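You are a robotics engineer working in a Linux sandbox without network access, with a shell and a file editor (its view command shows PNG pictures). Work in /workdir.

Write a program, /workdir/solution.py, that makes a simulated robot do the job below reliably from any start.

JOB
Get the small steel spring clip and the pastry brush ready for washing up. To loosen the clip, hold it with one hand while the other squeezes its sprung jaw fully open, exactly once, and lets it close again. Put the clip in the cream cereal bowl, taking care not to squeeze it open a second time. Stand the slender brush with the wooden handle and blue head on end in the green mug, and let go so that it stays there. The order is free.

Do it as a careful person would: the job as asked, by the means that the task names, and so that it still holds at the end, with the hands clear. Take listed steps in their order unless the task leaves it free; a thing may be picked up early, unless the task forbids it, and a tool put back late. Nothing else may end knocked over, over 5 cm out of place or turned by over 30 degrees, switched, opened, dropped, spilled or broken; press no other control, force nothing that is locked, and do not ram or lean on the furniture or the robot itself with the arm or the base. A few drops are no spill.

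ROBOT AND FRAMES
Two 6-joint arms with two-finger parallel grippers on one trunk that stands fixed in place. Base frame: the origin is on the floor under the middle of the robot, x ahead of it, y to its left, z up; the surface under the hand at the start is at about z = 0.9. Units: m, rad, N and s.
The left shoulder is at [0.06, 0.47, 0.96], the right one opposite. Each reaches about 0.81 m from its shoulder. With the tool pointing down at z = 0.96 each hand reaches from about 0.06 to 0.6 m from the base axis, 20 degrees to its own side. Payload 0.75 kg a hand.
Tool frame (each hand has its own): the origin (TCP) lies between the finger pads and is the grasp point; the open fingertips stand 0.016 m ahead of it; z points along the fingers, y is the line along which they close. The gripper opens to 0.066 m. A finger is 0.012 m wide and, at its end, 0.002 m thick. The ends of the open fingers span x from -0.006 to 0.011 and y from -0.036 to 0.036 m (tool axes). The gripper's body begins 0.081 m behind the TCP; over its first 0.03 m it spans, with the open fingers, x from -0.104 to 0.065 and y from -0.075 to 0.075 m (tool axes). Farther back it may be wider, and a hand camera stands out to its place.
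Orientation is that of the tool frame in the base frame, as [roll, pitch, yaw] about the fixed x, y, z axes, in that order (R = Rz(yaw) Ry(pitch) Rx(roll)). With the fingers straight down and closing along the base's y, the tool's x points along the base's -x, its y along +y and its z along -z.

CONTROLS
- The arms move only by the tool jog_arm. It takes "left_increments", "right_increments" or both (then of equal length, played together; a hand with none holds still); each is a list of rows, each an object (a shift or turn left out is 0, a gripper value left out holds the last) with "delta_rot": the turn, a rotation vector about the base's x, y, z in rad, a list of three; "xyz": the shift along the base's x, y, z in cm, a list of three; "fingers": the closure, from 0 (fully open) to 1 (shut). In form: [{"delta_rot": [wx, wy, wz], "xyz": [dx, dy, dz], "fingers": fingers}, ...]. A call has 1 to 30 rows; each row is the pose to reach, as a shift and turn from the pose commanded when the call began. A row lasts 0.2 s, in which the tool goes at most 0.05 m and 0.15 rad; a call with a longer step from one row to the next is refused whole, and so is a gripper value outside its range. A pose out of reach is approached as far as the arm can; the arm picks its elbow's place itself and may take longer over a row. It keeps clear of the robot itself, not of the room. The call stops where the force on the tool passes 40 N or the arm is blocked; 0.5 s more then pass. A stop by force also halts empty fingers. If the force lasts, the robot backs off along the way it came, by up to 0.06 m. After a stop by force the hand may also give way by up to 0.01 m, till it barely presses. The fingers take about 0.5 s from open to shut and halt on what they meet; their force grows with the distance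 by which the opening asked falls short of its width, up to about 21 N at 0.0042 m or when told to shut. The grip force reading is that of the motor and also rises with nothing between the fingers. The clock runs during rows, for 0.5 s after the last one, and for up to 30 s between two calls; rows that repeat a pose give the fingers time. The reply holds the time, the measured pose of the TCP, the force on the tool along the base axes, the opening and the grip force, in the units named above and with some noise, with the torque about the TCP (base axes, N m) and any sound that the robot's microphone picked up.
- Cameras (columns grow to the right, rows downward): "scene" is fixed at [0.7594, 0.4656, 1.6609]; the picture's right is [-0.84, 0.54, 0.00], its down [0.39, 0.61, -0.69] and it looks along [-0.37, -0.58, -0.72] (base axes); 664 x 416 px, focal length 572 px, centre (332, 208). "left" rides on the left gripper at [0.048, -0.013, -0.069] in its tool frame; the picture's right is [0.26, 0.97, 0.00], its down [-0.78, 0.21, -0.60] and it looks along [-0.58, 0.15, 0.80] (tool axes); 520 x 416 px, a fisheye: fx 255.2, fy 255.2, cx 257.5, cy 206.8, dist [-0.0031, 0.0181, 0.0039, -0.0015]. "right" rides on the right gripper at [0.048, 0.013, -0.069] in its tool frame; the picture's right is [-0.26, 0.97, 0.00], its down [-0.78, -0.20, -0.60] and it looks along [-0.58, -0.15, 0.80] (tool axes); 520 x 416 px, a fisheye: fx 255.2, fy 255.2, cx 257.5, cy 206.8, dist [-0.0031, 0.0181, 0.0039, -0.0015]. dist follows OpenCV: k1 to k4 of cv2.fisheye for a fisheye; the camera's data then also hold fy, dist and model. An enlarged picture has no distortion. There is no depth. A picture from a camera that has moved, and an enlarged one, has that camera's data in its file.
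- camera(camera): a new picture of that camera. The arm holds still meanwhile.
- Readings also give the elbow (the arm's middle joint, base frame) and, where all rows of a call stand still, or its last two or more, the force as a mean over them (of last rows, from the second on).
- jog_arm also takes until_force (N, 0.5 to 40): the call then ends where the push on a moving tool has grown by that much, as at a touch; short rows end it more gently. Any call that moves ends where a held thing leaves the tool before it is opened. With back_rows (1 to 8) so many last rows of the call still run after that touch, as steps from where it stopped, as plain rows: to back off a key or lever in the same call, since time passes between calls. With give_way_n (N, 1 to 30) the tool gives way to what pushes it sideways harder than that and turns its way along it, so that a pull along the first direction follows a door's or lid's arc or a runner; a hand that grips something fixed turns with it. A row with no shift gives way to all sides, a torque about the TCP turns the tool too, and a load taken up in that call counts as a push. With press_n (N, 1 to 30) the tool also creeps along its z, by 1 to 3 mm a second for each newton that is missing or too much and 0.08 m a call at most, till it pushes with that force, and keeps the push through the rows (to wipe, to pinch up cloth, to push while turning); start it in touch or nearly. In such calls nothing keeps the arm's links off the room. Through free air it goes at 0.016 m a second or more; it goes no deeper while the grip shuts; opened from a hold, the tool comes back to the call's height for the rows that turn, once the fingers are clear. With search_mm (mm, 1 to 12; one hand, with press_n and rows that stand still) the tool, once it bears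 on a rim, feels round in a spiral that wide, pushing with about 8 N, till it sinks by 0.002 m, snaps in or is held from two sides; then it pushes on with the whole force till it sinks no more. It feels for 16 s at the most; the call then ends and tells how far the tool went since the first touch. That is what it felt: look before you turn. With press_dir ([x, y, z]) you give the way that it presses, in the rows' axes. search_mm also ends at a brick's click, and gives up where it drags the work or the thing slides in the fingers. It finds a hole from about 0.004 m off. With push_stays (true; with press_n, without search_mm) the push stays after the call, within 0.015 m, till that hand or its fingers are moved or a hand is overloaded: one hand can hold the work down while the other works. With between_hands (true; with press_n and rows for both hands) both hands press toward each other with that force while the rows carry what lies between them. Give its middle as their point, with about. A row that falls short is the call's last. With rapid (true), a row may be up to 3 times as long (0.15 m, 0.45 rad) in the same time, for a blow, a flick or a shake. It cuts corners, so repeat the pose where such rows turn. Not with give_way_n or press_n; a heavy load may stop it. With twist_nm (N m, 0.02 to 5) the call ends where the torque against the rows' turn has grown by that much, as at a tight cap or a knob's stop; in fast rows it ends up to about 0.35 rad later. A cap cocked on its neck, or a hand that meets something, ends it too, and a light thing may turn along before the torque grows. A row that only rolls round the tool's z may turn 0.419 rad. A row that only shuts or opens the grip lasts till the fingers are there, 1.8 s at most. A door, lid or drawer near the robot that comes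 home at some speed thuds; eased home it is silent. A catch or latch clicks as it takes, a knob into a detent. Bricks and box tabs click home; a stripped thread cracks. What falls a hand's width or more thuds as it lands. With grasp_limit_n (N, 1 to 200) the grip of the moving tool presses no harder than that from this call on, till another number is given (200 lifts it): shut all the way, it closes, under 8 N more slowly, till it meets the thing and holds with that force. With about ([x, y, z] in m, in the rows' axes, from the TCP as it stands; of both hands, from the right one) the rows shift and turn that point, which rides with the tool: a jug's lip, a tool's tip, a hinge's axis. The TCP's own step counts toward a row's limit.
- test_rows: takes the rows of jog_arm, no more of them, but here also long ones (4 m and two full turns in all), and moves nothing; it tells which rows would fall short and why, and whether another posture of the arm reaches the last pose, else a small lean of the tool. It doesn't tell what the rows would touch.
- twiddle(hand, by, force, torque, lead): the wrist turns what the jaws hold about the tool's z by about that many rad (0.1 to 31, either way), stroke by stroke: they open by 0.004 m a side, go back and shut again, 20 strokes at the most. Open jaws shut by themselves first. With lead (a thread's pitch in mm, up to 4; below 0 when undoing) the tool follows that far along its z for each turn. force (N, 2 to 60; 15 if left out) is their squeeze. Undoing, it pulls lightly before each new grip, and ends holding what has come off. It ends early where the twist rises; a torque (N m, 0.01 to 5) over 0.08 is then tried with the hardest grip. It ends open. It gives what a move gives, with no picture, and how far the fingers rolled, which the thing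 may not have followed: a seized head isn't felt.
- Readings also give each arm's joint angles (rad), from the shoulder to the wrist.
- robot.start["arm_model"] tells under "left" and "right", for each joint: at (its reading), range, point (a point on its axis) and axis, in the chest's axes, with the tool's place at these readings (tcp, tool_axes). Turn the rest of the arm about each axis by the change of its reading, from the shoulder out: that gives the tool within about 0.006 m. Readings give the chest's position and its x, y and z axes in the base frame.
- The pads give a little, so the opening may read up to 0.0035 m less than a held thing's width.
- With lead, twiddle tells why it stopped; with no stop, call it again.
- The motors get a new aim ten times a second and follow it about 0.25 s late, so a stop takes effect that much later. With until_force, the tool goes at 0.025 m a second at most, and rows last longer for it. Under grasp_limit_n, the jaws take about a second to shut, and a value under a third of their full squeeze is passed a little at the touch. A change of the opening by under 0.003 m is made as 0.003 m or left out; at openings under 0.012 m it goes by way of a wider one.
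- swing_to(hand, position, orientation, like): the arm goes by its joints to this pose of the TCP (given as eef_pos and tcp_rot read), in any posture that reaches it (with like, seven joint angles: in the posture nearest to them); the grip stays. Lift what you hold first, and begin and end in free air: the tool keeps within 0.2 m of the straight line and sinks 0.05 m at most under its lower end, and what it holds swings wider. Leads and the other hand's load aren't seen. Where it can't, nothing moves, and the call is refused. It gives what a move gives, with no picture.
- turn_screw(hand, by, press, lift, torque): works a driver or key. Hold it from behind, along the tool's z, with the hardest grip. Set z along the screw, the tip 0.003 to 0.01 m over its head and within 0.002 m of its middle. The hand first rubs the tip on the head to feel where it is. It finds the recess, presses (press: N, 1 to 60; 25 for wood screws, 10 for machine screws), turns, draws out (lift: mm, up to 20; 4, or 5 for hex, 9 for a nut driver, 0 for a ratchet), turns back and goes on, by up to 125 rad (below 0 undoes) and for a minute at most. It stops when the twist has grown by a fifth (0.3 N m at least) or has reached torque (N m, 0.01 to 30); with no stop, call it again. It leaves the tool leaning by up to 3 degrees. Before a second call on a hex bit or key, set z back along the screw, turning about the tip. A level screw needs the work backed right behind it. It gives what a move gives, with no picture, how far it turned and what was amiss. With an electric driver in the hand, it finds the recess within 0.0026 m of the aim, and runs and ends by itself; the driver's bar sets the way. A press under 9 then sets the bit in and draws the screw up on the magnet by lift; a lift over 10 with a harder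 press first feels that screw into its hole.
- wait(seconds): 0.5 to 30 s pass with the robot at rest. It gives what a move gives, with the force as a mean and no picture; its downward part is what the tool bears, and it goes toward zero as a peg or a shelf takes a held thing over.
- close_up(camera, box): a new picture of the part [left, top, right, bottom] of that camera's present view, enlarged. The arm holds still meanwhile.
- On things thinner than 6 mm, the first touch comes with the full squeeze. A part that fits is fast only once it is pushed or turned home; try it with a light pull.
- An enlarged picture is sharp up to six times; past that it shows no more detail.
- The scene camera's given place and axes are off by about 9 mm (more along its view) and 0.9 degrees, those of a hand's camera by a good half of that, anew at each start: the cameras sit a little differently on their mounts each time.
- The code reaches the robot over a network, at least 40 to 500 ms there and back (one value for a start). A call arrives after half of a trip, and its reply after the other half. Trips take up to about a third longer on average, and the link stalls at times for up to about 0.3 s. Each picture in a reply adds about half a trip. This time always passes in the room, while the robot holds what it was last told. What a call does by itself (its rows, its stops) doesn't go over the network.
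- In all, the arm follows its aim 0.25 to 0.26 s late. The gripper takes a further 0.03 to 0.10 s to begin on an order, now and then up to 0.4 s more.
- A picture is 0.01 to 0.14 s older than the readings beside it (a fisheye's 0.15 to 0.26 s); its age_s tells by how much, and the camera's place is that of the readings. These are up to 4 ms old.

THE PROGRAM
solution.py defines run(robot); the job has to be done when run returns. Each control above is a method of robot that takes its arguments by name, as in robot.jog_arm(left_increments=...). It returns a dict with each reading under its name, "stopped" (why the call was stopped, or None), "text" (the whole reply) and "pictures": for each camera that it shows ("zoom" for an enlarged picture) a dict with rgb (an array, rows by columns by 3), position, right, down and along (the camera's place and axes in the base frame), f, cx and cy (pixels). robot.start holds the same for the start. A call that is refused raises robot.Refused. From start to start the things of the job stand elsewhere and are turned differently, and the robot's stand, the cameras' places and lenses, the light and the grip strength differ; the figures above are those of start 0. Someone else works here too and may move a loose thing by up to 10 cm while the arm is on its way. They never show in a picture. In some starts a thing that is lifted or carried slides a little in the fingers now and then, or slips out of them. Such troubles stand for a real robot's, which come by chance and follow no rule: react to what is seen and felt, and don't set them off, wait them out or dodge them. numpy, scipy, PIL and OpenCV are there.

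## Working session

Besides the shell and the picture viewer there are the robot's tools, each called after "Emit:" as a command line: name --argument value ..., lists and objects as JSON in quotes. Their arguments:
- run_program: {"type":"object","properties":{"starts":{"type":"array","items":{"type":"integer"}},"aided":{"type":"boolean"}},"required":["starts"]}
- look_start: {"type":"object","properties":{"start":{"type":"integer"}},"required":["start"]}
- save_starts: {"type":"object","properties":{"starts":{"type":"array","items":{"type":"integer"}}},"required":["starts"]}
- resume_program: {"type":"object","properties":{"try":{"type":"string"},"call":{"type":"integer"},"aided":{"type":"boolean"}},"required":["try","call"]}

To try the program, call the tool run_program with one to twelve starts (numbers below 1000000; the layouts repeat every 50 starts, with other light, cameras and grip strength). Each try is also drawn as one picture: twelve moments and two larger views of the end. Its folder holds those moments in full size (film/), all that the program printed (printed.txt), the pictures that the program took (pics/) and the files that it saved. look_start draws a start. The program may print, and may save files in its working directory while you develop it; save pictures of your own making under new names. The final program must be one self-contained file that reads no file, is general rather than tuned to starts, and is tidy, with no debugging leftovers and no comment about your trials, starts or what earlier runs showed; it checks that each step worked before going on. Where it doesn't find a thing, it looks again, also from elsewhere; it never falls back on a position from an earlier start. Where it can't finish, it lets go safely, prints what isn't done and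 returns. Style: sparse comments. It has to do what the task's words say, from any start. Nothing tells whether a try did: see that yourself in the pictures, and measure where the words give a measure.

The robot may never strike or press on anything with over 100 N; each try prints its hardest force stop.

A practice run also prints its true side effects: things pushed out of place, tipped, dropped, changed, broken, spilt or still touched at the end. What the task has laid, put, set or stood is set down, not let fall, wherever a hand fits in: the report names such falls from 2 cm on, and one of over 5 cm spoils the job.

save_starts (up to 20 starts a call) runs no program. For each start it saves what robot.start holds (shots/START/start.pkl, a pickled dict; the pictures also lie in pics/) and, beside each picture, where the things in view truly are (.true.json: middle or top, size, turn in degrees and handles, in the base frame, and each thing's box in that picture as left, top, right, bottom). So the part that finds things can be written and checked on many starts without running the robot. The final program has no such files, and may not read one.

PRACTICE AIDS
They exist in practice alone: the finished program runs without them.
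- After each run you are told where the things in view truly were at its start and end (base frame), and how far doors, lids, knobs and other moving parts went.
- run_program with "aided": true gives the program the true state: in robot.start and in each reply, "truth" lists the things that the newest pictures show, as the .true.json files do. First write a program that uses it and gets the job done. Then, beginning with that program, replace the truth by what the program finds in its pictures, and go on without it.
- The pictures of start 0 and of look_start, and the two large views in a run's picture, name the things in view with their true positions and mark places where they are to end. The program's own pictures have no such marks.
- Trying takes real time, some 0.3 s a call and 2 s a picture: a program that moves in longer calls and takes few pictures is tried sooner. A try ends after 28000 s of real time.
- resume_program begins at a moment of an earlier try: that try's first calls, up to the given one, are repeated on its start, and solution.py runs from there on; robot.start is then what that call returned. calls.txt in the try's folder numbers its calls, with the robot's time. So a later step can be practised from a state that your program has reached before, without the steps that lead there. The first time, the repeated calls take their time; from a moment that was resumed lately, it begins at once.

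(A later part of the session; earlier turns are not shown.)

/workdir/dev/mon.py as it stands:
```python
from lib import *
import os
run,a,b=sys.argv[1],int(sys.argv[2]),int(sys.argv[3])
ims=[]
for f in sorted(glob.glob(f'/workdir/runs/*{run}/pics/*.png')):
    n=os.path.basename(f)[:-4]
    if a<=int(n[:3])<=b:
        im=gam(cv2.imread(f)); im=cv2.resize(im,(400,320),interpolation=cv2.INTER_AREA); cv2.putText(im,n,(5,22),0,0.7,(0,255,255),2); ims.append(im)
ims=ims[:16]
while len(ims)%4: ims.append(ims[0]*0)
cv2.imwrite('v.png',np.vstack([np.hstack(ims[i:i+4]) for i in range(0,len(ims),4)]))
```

Emit:
resume_program --try "028_start7775" --call 85

```text
start 7775: the program ran to its end; ended at 235 s after 0 calls; force stops 1, the hardest at 40 N; side effects: none; picture: runs/029_start7775/film.png
truly, at the start (base frame, m): wire hanging clip middle [0.341, 0.175, 0.906], turned 69.0 degrees; clip jaw middle [0.364, 0.167, 0.925], turned to -20.0 degrees (shut -20.0, open 24.0); used cereal bowl middle [0.629, 0.089, 0.934], turned -164.0 degrees; oil brush middle [0.389, -0.11, 0.906], turned 14.0 degrees; mug top [0.584, -0.107, 0.907], turned -88.0 degrees; used mug middle [0.585, -0.125, 0.947], turned -88.0 degrees
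truly, at the end (base frame, m): wire hanging clip middle [0.643, 0.09, 0.926], turned 150.0 degrees; clip jaw middle [0.616, 0.1, 0.915], turned to -20.0 degrees (shut -20.0, open 24.0); used cereal bowl middle [0.629, 0.089, 0.934], turned -164.0 degrees; oil brush middle [0.392, -0.114, 0.906], turned 15.0 degrees; mug top [0.584, -0.107, 0.907], turned -88.0 degrees; used mug middle [0.585, -0.125, 0.947], turned -88.0 degrees; burnt milk pan middle [0.615, -0.35, 0.949], turned -82.0 degrees; sponge middle [0.715, -0.115, 0.916]; cutlery unit drawer middle [0.548, 0.17, 0.777], slid to 0.0 (shut 0.0, open 0.565)
truly, parts that move: clip jaw turns from -20 (shut) to 24 (open) degrees: -20 at the start, -20 to 24 on the way, -20 at the end; dial turns from 0 (shut) to 355 (open) degrees: 0 at the start, 0 to 0 on the way, 0 at the end; cutlery unit drawer slides from 0 (shut) to 565 (open) mm: 0 at the start, 0 to 0 on the way, 0 at the end
stopped in row 1 (right hand): the force on the tool passed its limit at 40 N (the readings are from after the stop); the commanded pose is now the measured one
time: 234.5
left_eef_pos: [0.2821, 0.452, 1.1762]
left_tcp_rot: [-3.108, 0.007, 3.136]
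left_force: [-2.0, 0.9, -2.9]
left_mean force: [2.69, -0.11, -0.4]
left_torque: [-0.03, -0.32, 0.0]
left_gripper_width: 0.066
left_grip_force: 0.0
left_joint angles: [0.051, -0.379, 0.0, 1.555, 0.037, 1.958, 0.059]
left_elbow: [0.0043, 0.473, 1.261]
right_eef_pos: [0.3439, -0.1317, 0.9157]
right_tcp_rot: [-3.122, -0.328, 0.204]
right_force: [-1.5, -0.3, 2.1]
right_mean force: [-6.07, -8.13, 11.5]
right_torque: [0.29, -0.25, 0.16]
right_gripper_width: 0.0189
right_grip_force: 0.0
right_joint angles: [0.967, 0.216, 0.0, 1.822, -0.278, 0.866, -2.229]
right_elbow: [0.13, -0.3691, 1.24]
right joints allow a turn about the tool's z of: [5.236, -0.698]
chest position: [-0.0001, -0.0003, 0.96]
chest axes: [[1.0, 0.0, 0.0001], [0.0, 1.0, 0.0001], [-0.0001, -0.0001, 1.0]]
stops so far: 1, the hardest at 40 N
stopped in row 1 (right hand): the force on the tool passed its limit at 40 N (the readings are from after the stop); the commanded pose is now the measured one
```

```bash
cd /workdir; cp dev/final_028.py solution.py; cmp solution.py runs/028_start7775/solution.py && echo restored
```

```text
restored
```

Emit:
run_program --starts '[104729,215443,331907,448816,502038,617252,733590,809145,871209,926430,958347,990118]'

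```text
start 104729: the program ran to its end; ended at 325 s after 116 calls; force stops 0; side effects: none; picture: runs/030_start104729/film.png
truly, at the start (base frame, m): wire hanging clip middle [0.245, 0.233, 0.899], turned 78.0 degrees; clip jaw middle [0.265, 0.23, 0.921], turned to -20.0 degrees (shut -20.0, open 24.0); used cereal bowl middle [0.519, 0.115, 0.934], turned 166.0 degrees; oil brush middle [0.37, -0.071, 0.906], turned 93.0 degrees; mug top [0.487, -0.032, 0.907], turned -88.0 degrees; dial middle [0.565, -0.51, 0.948], turned to 0.0 degrees (shut 0.0, open 355.0); kitchen timer middle [0.565, -0.51, 0.917], turned -90.0 degrees; burnt milk pan middle [0.565, -0.3, 0.949], turned -82.0 degrees; kettle lid middle [0.644, -0.697, 1.115], turned to -0.0 degrees (shut 0.0, open 82.0); used mug middle [0.488, -0.05, 0.947], turned -88.0 degrees; used teaspoon middle [0.56, 0.31, 0.907], turned -10.0 degrees
truly, at the end (base frame, m): wire hanging clip middle [0.529, 0.114, 0.919], turned -82.0 degrees; clip jaw middle [0.502, 0.111, 0.935], turned to -20.0 degrees (shut -20.0, open 24.0); used cereal bowl middle [0.519, 0.115, 0.934], turned 166.0 degrees; oil brush middle [0.498, -0.001, 1.002], turned -114.0 degrees; mug top [0.487, -0.032, 0.907], turned -88.0 degrees; dial middle [0.565, -0.51, 0.948], turned to 0.0 degrees (shut 0.0, open 355.0); kitchen timer middle [0.565, -0.51, 0.917], turned -90.0 degrees; burnt milk pan middle [0.565, -0.3, 0.949], turned -82.0 degrees; used teaspoon middle [0.56, 0.31, 0.907], turned -10.0 degrees; kettle lid middle [0.644, -0.697, 1.115], turned to -0.0 degrees (shut 0.0, open 82.0)
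truly, parts that move: clip jaw turns from -20 (shut) to 24 (open) degrees: -20 at the start, -20 to 24 on the way, -20 at the end; dial turns from 0 (shut) to 355 (open) degrees: 0 at the start, 0 to 0 on the way, 0 at the end; kettle lid turns from 0 (shut) to 82 (open) degrees: -0 at the start, -0 to -0 on the way, -0 at the end; cutlery unit drawer slides from 0 (shut) to 565 (open) mm: 0 at the start, 0 to 0 on the way, 0 at the end
Done.

start 215443: the program ran to its end; ended at 402 s after 160 calls; force stops 0; side effects: none; picture: runs/030_start215443/film.png
truly, at the start (base frame, m): wire hanging clip middle [0.573, 0.123, 0.906], turned -34.0 degrees; used cereal bowl middle [0.681, 0.116, 0.934], turned -106.0 degrees; oil brush middle [0.381, 0.011, 0.906], turned 171.0 degrees; mug top [0.545, -0.101, 0.907], turned -129.0 degrees; used mug middle [0.534, -0.115, 0.947], turned -129.0 degrees
truly, at the end (base frame, m): wire hanging clip middle [0.671, 0.118, 0.941], turned -30.0 degrees; clip jaw middle [0.668, 0.121, 0.91], turned to -20.0 degrees (shut -20.0, open 24.0); used cereal bowl middle [0.681, 0.116, 0.934], turned -106.0 degrees; oil brush middle [0.579, -0.104, 1.007], turned 177.0 degrees; mug top [0.545, -0.101, 0.907], turned -129.0 degrees; dial middle [0.615, -0.56, 0.948], turned to 0.0 degrees (shut 0.0, open 355.0); kitchen timer middle [0.615, -0.56, 0.917], turned -90.0 degrees; burnt milk pan middle [0.615, -0.35, 0.949], turned -82.0 degrees
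truly, parts that move: clip jaw turns from -20 (shut) to 24 (open) degrees: -20 at the start, -20 to 24 on the way, -20 at the end; dial turns from 0 (shut) to 355 (open) degrees: 0 at the start, 0 to 0 on the way, 0 at the end; cutlery unit drawer slides from 0 (shut) to 565 (open) mm: 0 at the start, 0 to 0 on the way, 0 at the end
Setback: the fingers missed the clip.
Setback: the clip lies otherwise than expected.
Setback: the clip has left the left hand.
Setback: the brush lies otherwise than expected.
Done.

start 331907: the program ran to its end; ended at 290 s after 112 calls; force stops 0; side effects: none; picture: runs/030_start331907/film.png
truly, at the start (base frame, m): wire hanging clip middle [0.378, 0.053, 0.906], turned -123.0 degrees; clip jaw middle [0.357, 0.066, 0.925], turned to -20.0 degrees (shut -20.0, open 24.0); used cereal bowl middle [0.485, 0.113, 0.934], turned -91.0 degrees; oil brush middle [0.305, -0.207, 0.906], turned -13.0 degrees; used mug middle [0.473, -0.112, 0.947], turned 178.0 degrees; burnt milk pan middle [0.565, -0.35, 0.949], turned -82.0 degrees; used teaspoon middle [0.56, 0.26, 0.907], turned -10.0 degrees; cutlery unit drawer middle [0.498, 0.17, 0.777], slid to 0.0 (shut 0.0, open 0.565)
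truly, at the end (base frame, m): wire hanging clip middle [0.493, 0.114, 0.924], turned 34.0 degrees; clip jaw middle [0.47, 0.096, 0.914], turned to -20.0 degrees (shut -20.0, open 24.0); used cereal bowl middle [0.485, 0.113, 0.934], turned -91.0 degrees; oil brush middle [0.507, -0.085, 0.998], turned -126.0 degrees; mug top [0.491, -0.112, 0.907], turned 178.0 degrees; dial middle [0.565, -0.56, 0.948], turned to 0.0 degrees (shut 0.0, open 355.0); kitchen timer middle [0.565, -0.56, 0.917], turned -90.0 degrees; burnt milk pan middle [0.565, -0.35, 0.949], turned -82.0 degrees
truly, parts that move: clip jaw turns from -20 (shut) to 24 (open) degrees: -20 at the start, -20 to 24 on the way, -20 at the end; cutlery unit drawer slides from 0 (shut) to 565 (open) mm: 0 at the start, 0 to 0 on the way, 0 at the end; dial turns from 0 (shut) to 355 (open) degrees: 0 at the start, 0 to 0 on the way, 0 at the end; left china cupboard door turns from 0 (shut) to 108 (open) degrees: 0 at the start, 0 to 0 on the way, 0 at the end
Done.

start 448816: the program ran to its end; ended at 670 s after 242 calls; force stops 0; side effects: none; picture: runs/030_start448816/film.png
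truly, at the start (base frame, m): wire hanging clip middle [0.402, 0.089, 0.906], turned 138.0 degrees; clip jaw middle [0.418, 0.108, 0.925], turned to -20.0 degrees (shut -20.0, open 24.0); used cereal bowl middle [0.691, 0.106, 0.934], turned 84.0 degrees; oil brush middle [0.298, -0.096, 0.906], turned 100.0 degrees; used mug middle [0.474, -0.064, 0.947], turned 165.0 degrees; used teaspoon middle [0.56, 0.31, 0.907], turned -10.0 degrees; burnt milk pan middle [0.565, -0.3, 0.949], turned -82.0 degrees; cutlery unit drawer middle [0.498, 0.22, 0.777], slid to 0.0 (shut 0.0, open 0.565)
truly, at the end (base frame, m): wire hanging clip middle [0.683, 0.111, 0.941], turned 141.0 degrees; clip jaw middle [0.685, 0.108, 0.91], turned to -20.0 degrees (shut -20.0, open 24.0); used cereal bowl middle [0.691, 0.106, 0.934], turned 84.0 degrees; oil brush middle [0.42, -0.221, 0.915], turned 88.0 degrees; mug top [0.491, -0.069, 0.907], turned 165.0 degrees; dial middle [0.565, -0.51, 0.948], turned to 0.0 degrees (shut 0.0, open 355.0); kitchen timer middle [0.565, -0.51, 0.917], turned -90.0 degrees; burnt milk pan middle [0.565, -0.3, 0.949], turned -82.0 degrees; used teaspoon middle [0.56, 0.31, 0.907], turned -10.0 degrees; kettle lid middle [0.644, -0.697, 1.115], turned to -0.0 degrees (shut 0.0, open 82.0)
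truly, parts that move: clip jaw turns from -20 (shut) to 24 (open) degrees: -20 at the start, -20 to 24 on the way, -20 at the end; cutlery unit drawer slides from 0 (shut) to 565 (open) mm: 0 at the start, 0 to 0 on the way, 0 at the end; dial turns from 0 (shut) to 355 (open) degrees: 0 at the start, 0 to 0 on the way, 0 at the end; kettle lid turns from 0 (shut) to 82 (open) degrees: -0 at the start, -0 to -0 on the way, -0 at the end; soap pump slides from 0 (shut) to 11 (open) mm: -0 at the start, -0 to -0 on the way, -0 at the end
Setback: the brush has left the right hand.
Setback: the brush is nowhere to be seen.
Setback: the brush is not where it was.
Setback: the brush is nowhere to be seen.
Setback: the brush is not where it was.
Setback: the brush is nowhere to be seen.
Setback: the brush is nowhere to be seen.
Not done: the brush in the mug.

start 502038: the program ran to its end; ended at 336 s after 129 calls; force stops 0; side effects: none; picture: runs/030_start502038/film.png
truly, at the start (base frame, m): wire hanging clip middle [0.412, 0.186, 0.906], turned 21.0 degrees; clip jaw middle [0.421, 0.163, 0.925], turned to -20.0 degrees (shut -20.0, open 24.0); used cereal bowl middle [0.584, 0.087, 0.934], turned -158.0 degrees; oil brush middle [0.362, -0.006, 0.906], turned -40.0 degrees; used mug middle [0.548, -0.104, 0.947], turned 46.0 degrees; used teaspoon middle [0.61, 0.26, 0.907], turned -10.0 degrees
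truly, at the end (base frame, m): wire hanging clip middle [0.594, 0.09, 0.919], turned -45.0 degrees; clip jaw middle [0.575, 0.072, 0.935], turned to -20.0 degrees (shut -20.0, open 24.0); used cereal bowl middle [0.584, 0.087, 0.934], turned -158.0 degrees; oil brush middle [0.564, -0.097, 1.005], turned -142.0 degrees; mug top [0.536, -0.117, 0.907], turned 46.0 degrees; dial middle [0.615, -0.56, 0.948], turned to 0.0 degrees (shut 0.0, open 355.0); burnt milk pan middle [0.615, -0.35, 0.949], turned -82.0 degrees; kitchen timer middle [0.615, -0.56, 0.917], turned -90.0 degrees
truly, parts that move: clip jaw turns from -20 (shut) to 24 (open) degrees: -20 at the start, -20 to 24 on the way, -20 at the end; dial turns from 0 (shut) to 355 (open) degrees: 0 at the start, 0 to 0 on the way, 0 at the end; cutlery unit drawer slides from 0 (shut) to 565 (open) mm: 0 at the start, 0 to 0 on the way, 0 at the end
Setback: the brush lies otherwise than expected.
Done.

start 617252: the program ran to its end; ended at 296 s after 115 calls; force stops 0; side effects: none; picture: runs/030_start617252/film.png
truly, at the start (base frame, m): wire hanging clip middle [0.274, 0.172, 0.906], turned -93.0 degrees; clip jaw middle [0.25, 0.173, 0.925], turned to -20.0 degrees (shut -20.0, open 24.0); used cereal bowl middle [0.626, 0.06, 0.934], turned -89.0 degrees; oil brush middle [0.354, -0.102, 0.906], turned 23.0 degrees; mug top [0.541, -0.142, 0.907], turned 110.0 degrees; used mug middle [0.535, -0.125, 0.947], turned 110.0 degrees; used teaspoon middle [0.56, 0.26, 0.907], turned -10.0 degrees; burnt milk pan middle [0.565, -0.35, 0.949], turned -82.0 degrees; cutlery unit drawer middle [0.498, 0.17, 0.777], slid to 0.0 (shut 0.0, open 0.565)
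truly, at the end (base frame, m): wire hanging clip middle [0.639, 0.068, 0.927], turned 170.0 degrees; clip jaw middle [0.61, 0.068, 0.915], turned to -20.0 degrees (shut -20.0, open 24.0); used cereal bowl middle [0.626, 0.061, 0.934], turned -88.0 degrees; oil brush middle [0.565, -0.118, 1.004], turned -140.0 degrees; mug top [0.541, -0.142, 0.907], turned 110.0 degrees; dial middle [0.565, -0.56, 0.948], turned to 0.0 degrees (shut 0.0, open 355.0); kitchen timer middle [0.565, -0.56, 0.917], turned -90.0 degrees; burnt milk pan middle [0.565, -0.35, 0.949], turned -82.0 degrees
truly, parts that move: clip jaw turns from -20 (shut) to 24 (open) degrees: -20 at the start, -20 to 24 on the way, -20 at the end; cutlery unit drawer slides from 0 (shut) to 565 (open) mm: 0 at the start, 0 to 0 on the way, 0 at the end; dial turns from 0 (shut) to 355 (open) degrees: 0 at the start, 0 to 0 on the way, 0 at the end
Done.

start 733590: the program ran to its end; ended at 336 s after 113 calls; force stops 0; side effects: none; picture: runs/030_start733590/film.png
truly, at the start (base frame, m): wire hanging clip middle [0.464, 0.232, 0.906], turned 106.0 degrees; clip jaw middle [0.487, 0.239, 0.925], turned to -20.0 degrees (shut -20.0, open 24.0); used cereal bowl middle [0.587, 0.005, 0.934], turned -176.0 degrees; oil brush middle [0.383, -0.156, 0.906], turned 79.0 degrees; used mug middle [0.578, -0.16, 0.947], turned 171.0 degrees; used teaspoon middle [0.61, 0.21, 0.907], turned -10.0 degrees
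truly, at the end (base frame, m): wire hanging clip middle [0.584, 0.027, 0.928], turned 86.0 degrees; clip jaw middle [0.583, -0.001, 0.914], turned to -20.0 degrees (shut -20.0, open 24.0); used cereal bowl middle [0.587, 0.005, 0.934], turned -176.0 degrees; oil brush middle [0.625, -0.146, 1.008], turned -152.0 degrees; mug top [0.596, -0.163, 0.907], turned 171.0 degrees; burnt milk pan middle [0.615, -0.4, 0.949], turned -82.0 degrees; dial middle [0.615, -0.61, 0.948], turned to 0.0 degrees (shut 0.0, open 355.0)
truly, parts that move: clip jaw turns from -20 (shut) to 24 (open) degrees: -20 at the start, -20 to 24 on the way, -20 at the end; dial turns from 0 (shut) to 355 (open) degrees: 0 at the start, 0 to 0 on the way, 0 at the end; cutlery unit drawer slides from 0 (shut) to 565 (open) mm: 0 at the start, 0 to 0 on the way, 0 at the end
Setback: the clip has slid in the fingers.
Done.

start 809145: the program ran to its end; ended at 292 s after 111 calls; force stops 0; side effects: none; picture: runs/030_start809145/film.png
truly, at the start (base frame, m): wire hanging clip middle [0.513, 0.139, 0.906], turned 110.0 degrees; clip jaw middle [0.536, 0.148, 0.925], turned to -20.0 degrees (shut -20.0, open 24.0); used cereal bowl middle [0.683, 0.069, 0.934], turned 2.0 degrees; oil brush middle [0.263, -0.104, 0.906], turned -73.0 degrees; used mug middle [0.524, -0.153, 0.947], turned -131.0 degrees; used teaspoon middle [0.56, 0.21, 0.907], turned -10.0 degrees; cutlery unit drawer middle [0.498, 0.12, 0.777], slid to 0.0 (shut 0.0, open 0.565)
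truly, at the end (base frame, m): wire hanging clip middle [0.668, 0.077, 0.941], turned -50.0 degrees; clip jaw middle [0.668, 0.079, 0.91], turned to -20.0 degrees (shut -20.0, open 24.0); used cereal bowl middle [0.683, 0.069, 0.934], turned 2.0 degrees; oil brush middle [0.562, -0.118, 1.004], turned -143.0 degrees; mug top [0.536, -0.139, 0.907], turned -131.0 degrees; burnt milk pan middle [0.565, -0.4, 0.949], turned -82.0 degrees; dial middle [0.565, -0.61, 0.948], turned to 0.0 degrees (shut 0.0, open 355.0); kitchen timer middle [0.565, -0.61, 0.917], turned -90.0 degrees
truly, parts that move: clip jaw turns from -20 (shut) to 24 (open) degrees: -20 at the start, -20 to 24 on the way, -20 at the end; cutlery unit drawer slides from 0 (shut) to 565 (open) mm: 0 at the start, 0 to 0 on the way, 0 at the end; dial turns from 0 (shut) to 355 (open) degrees: 0 at the start, 0 to 0 on the way, 0 at the end
Done.

start 871209: the program ran to its end; ended at 300 s after 112 calls; force stops 0; side effects: none; picture: runs/030_start871209/film.png
truly, at the start (base frame, m): wire hanging clip middle [0.249, 0.194, 0.906], turned -15.0 degrees; clip jaw middle [0.244, 0.17, 0.925], turned to -20.0 degrees (shut -20.0, open 24.0); used cereal bowl middle [0.656, 0.118, 0.934], turned 91.0 degrees; oil brush middle [0.305, -0.186, 0.906], turned -129.0 degrees; used mug middle [0.47, -0.079, 0.947], turned -174.0 degrees; used teaspoon middle [0.56, 0.26, 0.907], turned -10.0 degrees; burnt milk pan middle [0.565, -0.35, 0.949], turned -82.0 degrees; cutlery unit drawer middle [0.498, 0.17, 0.777], slid to 0.0 (shut 0.0, open 0.565)
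truly, at the end (base frame, m): wire hanging clip middle [0.666, 0.126, 0.926], turned 174.0 degrees; clip jaw middle [0.637, 0.124, 0.915], turned to -20.0 degrees (shut -20.0, open 24.0); used cereal bowl middle [0.656, 0.118, 0.934], turned 92.0 degrees; oil brush middle [0.521, -0.072, 1.006], turned -164.0 degrees; mug top [0.488, -0.077, 0.907], turned -174.0 degrees; dial middle [0.565, -0.56, 0.948], turned to 0.0 degrees (shut 0.0, open 355.0); burnt milk pan middle [0.565, -0.35, 0.949], turned -82.0 degrees; kitchen timer middle [0.565, -0.56, 0.917], turned -90.0 degrees; used teaspoon middle [0.56, 0.26, 0.907], turned -10.0 degrees
truly, parts that move: clip jaw turns from -20 (shut) to 24 (open) degrees: -20 at the start, -20 to 24 on the way, -20 at the end; cutlery unit drawer slides from 0 (shut) to 565 (open) mm: 0 at the start, 0 to 0 on the way, 0 at the end; dial turns from 0 (shut) to 355 (open) degrees: 0 at the start, 0 to 0 on the way, 0 at the end
Done.

start 926430: the program ran to its end; ended at 339 s after 125 calls; force stops 0; side effects: none; picture: runs/030_start926430/film.png
truly, at the start (base frame, m): wire hanging clip middle [0.379, 0.195, 0.906], turned -128.0 degrees; clip jaw middle [0.36, 0.21, 0.925], turned to -20.0 degrees (shut -20.0, open 24.0); used cereal bowl middle [0.633, 0.08, 0.934], turned 11.0 degrees; oil brush middle [0.389, -0.078, 0.906], turned 119.0 degrees; dial middle [0.565, -0.56, 0.948], turned to 0.0 degrees (shut 0.0, open 355.0); kitchen timer middle [0.565, -0.56, 0.917], turned -90.0 degrees; burnt milk pan middle [0.565, -0.35, 0.949], turned -82.0 degrees; used teaspoon middle [0.56, 0.26, 0.907], turned -10.0 degrees; cutlery unit drawer middle [0.498, 0.17, 0.777], slid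 to 0.0 (shut 0.0, open 0.565); kettle lid middle [0.644, -0.747, 1.115], turned to -0.0 degrees (shut 0.0, open 82.0)
truly, at the end (base frame, m): wire hanging clip middle [0.639, 0.088, 0.923], turned -158.0 degrees; clip jaw middle [0.609, 0.092, 0.919], turned to -20.0 degrees (shut -20.0, open 24.0); used cereal bowl middle [0.634, 0.08, 0.934], turned 13.0 degrees; oil brush middle [0.566, -0.124, 0.997], turned -144.0 degrees; dial middle [0.565, -0.56, 0.948], turned to 0.0 degrees (shut 0.0, open 355.0); burnt milk pan middle [0.565, -0.35, 0.949], turned -82.0 degrees; kitchen timer middle [0.565, -0.56, 0.917], turned -90.0 degrees
truly, parts that move: clip jaw turns from -20 (shut) to 24 (open) degrees: -20 at the start, -20 to 24 on the way, -20 at the end; dial turns from 0 (shut) to 355 (open) degrees: 0 at the start, 0 to 0 on the way, 0 at the end; cutlery unit drawer slides from 0 (shut) to 565 (open) mm: 0 at the start, 0 to 0 on the way, 0 at the end; kettle lid turns from 0 (shut) to 82 (open) degrees: -0 at the start, -0 to -0 on the way, -0 at the end
Setback: the brush is not where it was.
Done.

start 958347: the program ran to its end; ended at 416 s after 146 calls; force stops 0; side effects: none; picture: runs/030_start958347/film.png
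truly, at the start (base frame, m): wire hanging clip middle [0.319, 0.255, 0.906], turned -88.0 degrees; clip jaw middle [0.295, 0.253, 0.925], turned to -20.0 degrees (shut -20.0, open 24.0); used cereal bowl middle [0.534, 0.151, 0.934], turned -88.0 degrees; oil brush middle [0.318, -0.072, 0.906], turned -29.0 degrees; mug top [0.501, -0.059, 0.907], turned 33.0 degrees; dial middle [0.565, -0.51, 0.948], turned to 0.0 degrees (shut 0.0, open 355.0); kitchen timer middle [0.565, -0.51, 0.917], turned -90.0 degrees; used mug middle [0.516, -0.049, 0.947], turned 33.0 degrees; used teaspoon middle [0.56, 0.31, 0.907], turned -10.0 degrees; burnt milk pan middle [0.565, -0.3, 0.949], turned -82.0 degrees; kettle lid middle [0.644, -0.697, 1.115], turned to -0.0 degrees (shut 0.0, open 82.0); cutlery unit drawer middle [0.498, 0.22, 0.777], slid to 0.0 (shut 0.0, open 0.565)
truly, at the end (base frame, m): wire hanging clip middle [0.543, 0.146, 0.919], turned -104.0 degrees; clip jaw middle [0.517, 0.151, 0.935], turned to -20.0 degrees (shut -20.0, open 24.0); used cereal bowl middle [0.534, 0.151, 0.934], turned -88.0 degrees; oil brush middle [0.527, -0.037, 1.006], turned -138.0 degrees; mug top [0.501, -0.059, 0.907], turned 33.0 degrees; dial middle [0.565, -0.51, 0.948], turned to 0.0 degrees (shut 0.0, open 355.0); kitchen timer middle [0.565, -0.51, 0.917], turned -90.0 degrees; burnt milk pan middle [0.565, -0.3, 0.949], turned -82.0 degrees; used teaspoon middle [0.56, 0.31, 0.907], turned -10.0 degrees; kettle lid middle [0.644, -0.697, 1.115], turned to -0.0 degrees (shut 0.0, open 82.0)
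truly, parts that move: clip jaw turns from -20 (shut) to 24 (open) degrees: -20 at the start, -20 to 24 on the way, -20 at the end; dial turns from 0 (shut) to 355 (open) degrees: 0 at the start, 0 to 0 on the way, 0 at the end; kettle lid turns from 0 (shut) to 82 (open) degrees: -0 at the start, -0 to -0 on the way, -0 at the end; cutlery unit drawer slides from 0 (shut) to 565 (open) mm: 0 at the start, 0 to 0 on the way, 0 at the end; left china cupboard door turns from 0 (shut) to 108 (open) degrees: 0 at the start, 0 to 0 on the way, 0 at the end
Setback: the brush is not where it was.
Done.

start 990118: the program ran to its end; ended at 301 s after 115 calls; force stops 0; side effects: wire hanging clip was let fall 2 cm into its place; picture: runs/030_start990118/film.png
truly, at the start (base frame, m): wire hanging clip middle [0.421, 0.044, 0.906], turned 99.0 degrees; clip jaw middle [0.445, 0.048, 0.925], turned to -20.0 degrees (shut -20.0, open 24.0); used cereal bowl middle [0.579, 0.106, 0.934], turned -22.0 degrees; oil brush middle [0.326, -0.035, 0.906], turned -113.0 degrees; used mug middle [0.479, -0.132, 0.947], turned -172.0 degrees; burnt milk pan middle [0.565, -0.35, 0.949], turned -82.0 degrees; used teaspoon middle [0.56, 0.26, 0.907], turned -10.0 degrees; cutlery unit drawer middle [0.498, 0.17, 0.777], slid to 0.0 (shut 0.0, open 0.565)
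truly, at the end (base frame, m): wire hanging clip middle [0.57, 0.097, 0.92], turned 115.0 degrees; clip jaw middle [0.593, 0.111, 0.935], turned to -20.0 degrees (shut -20.0, open 24.0); used cereal bowl middle [0.577, 0.105, 0.934], turned -23.0 degrees; oil brush middle [0.508, -0.097, 1.005], turned -113.0 degrees; mug top [0.497, -0.129, 0.907], turned -172.0 degrees; dial middle [0.565, -0.56, 0.948], turned to 0.0 degrees (shut 0.0, open 355.0); burnt milk pan middle [0.565, -0.35, 0.949], turned -82.0 degrees; kitchen timer middle [0.565, -0.56, 0.917], turned -90.0 degrees; used mug middle [0.479, -0.132, 0.947], turned -172.0 degrees
truly, parts that move: clip jaw turns from -20 (shut) to 24 (open) degrees: -20 at the start, -20 to 24 on the way, -20 at the end; cutlery unit drawer slides from 0 (shut) to 565 (open) mm: 0 at the start, 0 to 0 on the way, 0 at the end; dial turns from 0 (shut) to 355 (open) degrees: 0 at the start, 0 to 0 on the way, 0 at the end
Done.
```

View /workdir/runs/030_start448816/film.png

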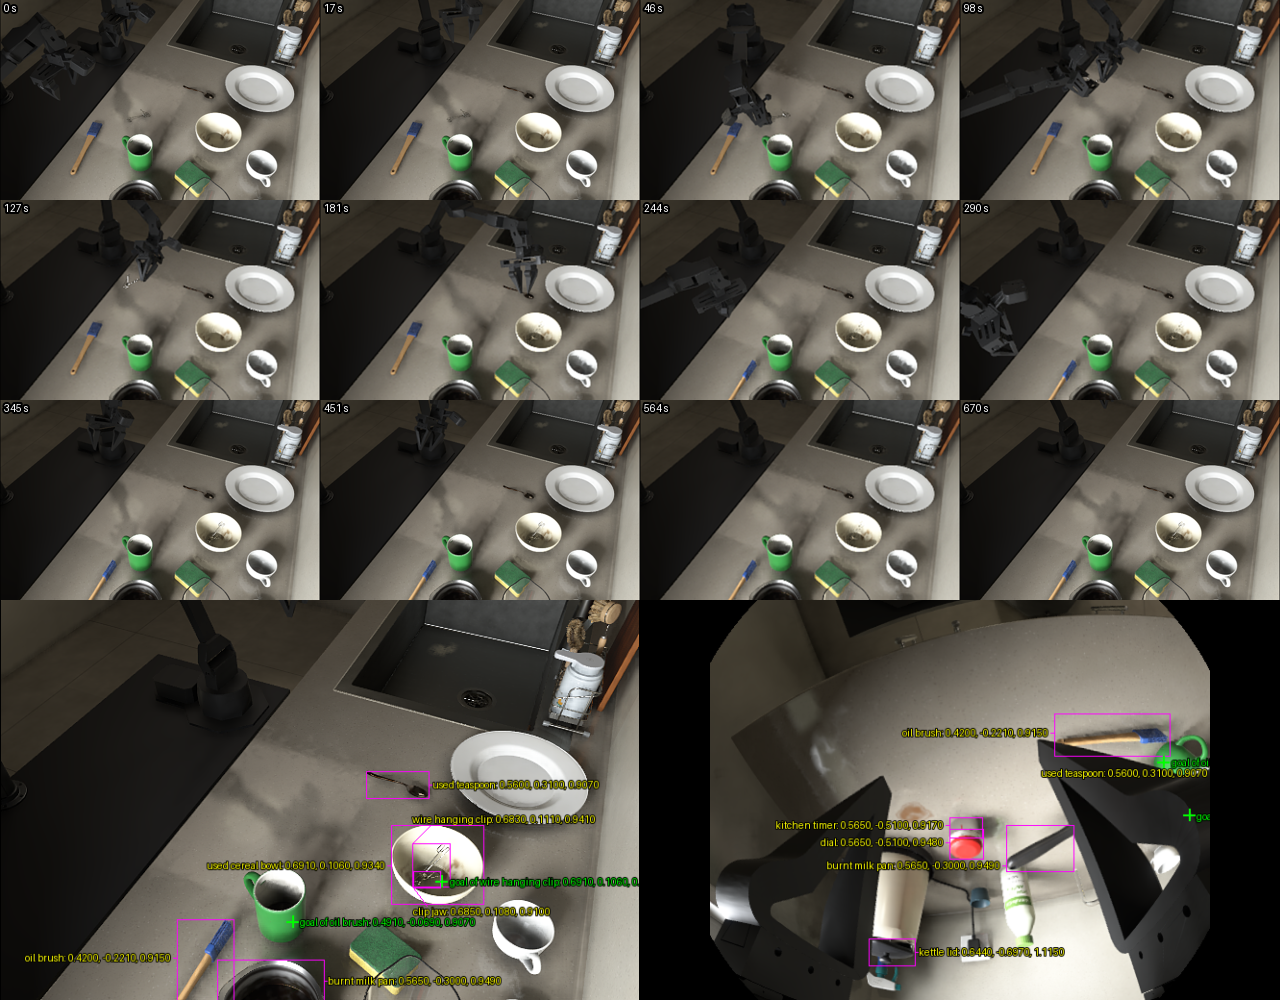

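```bash
cd /workdir/dev; ls ../runs/030_start448816/pics | grep png | tr '\n' ' '; echo; cat ../runs/030_start448816/calls.txt | awk '$1>65 && $1<135{printf "%s %s %s | ", $1,$2,$4}'; python mon.py 448816 85 135
```

```text
000_left.png 000_right.png 000_scene.png 001_scene.png 005_right.png 009_left.png 010_scene.png 011_zoom.png 014_left.png 015_zoom.png 021_zoom.png 025_zoom.png 036_zoom.png 040_zoom.png 043_zoom.png 048_zoom.png 051_zoom.png 055_zoom.png 059_zoom.png 067_zoom.png 070_left.png 071_zoom.png 075_left.png 076_zoom.png 085_left.png 086_zoom.png 091_right.png 092_right.png 097_right.png 099_right.png 112_scene.png 117_left.png 122_right.png 125_left.png 128_right.png 132_left.png 135_right.png 139_left.png 142_right.png 146_left.png 147_scene.png 149_left.png 152_right.png 155_left.png 159_right.png 161_right.png 162_right.png 163_scene.png 165_right.png 168_left.png 171_right.png 175_left.png 178_right.png 181_left.png 185_right.png 188_left.png 191_right.png 195_left.png 196_scene.png 199_right.png 202_left.png 205_right.png 209_left.png 212_right.png 214_right.png 215_right.png 216_scene.png 218_right.png 221_left.png 224_right.png 228_left.png 231_right.png 234_left.png 237_right.png 241_left.png 244_right.png 247_left.png 248_scene.png 251_right.png 254_left.png 257_right.png 261_left.png 264_right.png 267_left.png 270_right.png 274_left.png 277_right.png 280_left.png 
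66 183.4 close_up | 67 198.7 jog_arm | 68 202.7 jog_arm | 69 205.1 jog_arm | 70 205.2 camera | 71 206.0 camera | 72 207.9 jog_arm | 73 209.5 jog_arm | 74 212.8 jog_arm | 75 212.8 camera | 76 215.3 jog_arm | 77 215.4 camera | 78 217.4 jog_arm | 79 218.4 jog_arm | 80 220.0 jog_arm | 81 224.1 jog_arm | 82 244.4 jog_arm | 83 247.8 jog_arm | 84 251.6 jog_arm | 85 254.4 jog_arm | 86 258.3 jog_arm | 87 258.3 camera | 88 265.6 jog_arm | 89 266.8 jog_arm | 90 274.6 jog_arm | 91 274.6 camera | 92 281.9 jog_arm | 93 285.9 jog_arm | 94 289.5 jog_arm | 95 289.6 camera | 96 293.3 jog_arm | 97 296.4 jog_arm | 98 296.5 camera | 99 299.4 jog_arm | 100 302.6 jog_arm | 101 302.7 camera | 102 306.3 jog_arm | 103 311.2 jog_arm | 104 311.3 camera | 105 315.8 jog_arm | 106 320.7 jog_arm | 107 320.8 camera | 108 325.3 jog_arm | 109 329.1 jog_arm | 110 329.1 camera | 111 332.6 jog_arm | 112 336.6 jog_arm | 113 336.7 camera | 114 340.4 jog_arm | 115 344.6 jog_arm | 116 344.6 camera | 117 345.2 camera | 118 348.8 jog_arm | 119 348.8 camera | 120 351.9 jog_arm | 121 355.4 jog_arm | 122 355.4 camera | 123 358.9 jog_arm | 124 361.9 jog_arm | 125 362.0 camera | 126 364.8 jog_arm | 127 368.0 jog_arm | 128 368.0 camera | 129 378.0 jog_arm | 130 378.1 camera | 131 378.5 camera | 132 378.8 camera | 133 382.7 jog_arm | 134 382.8 camera | 
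```

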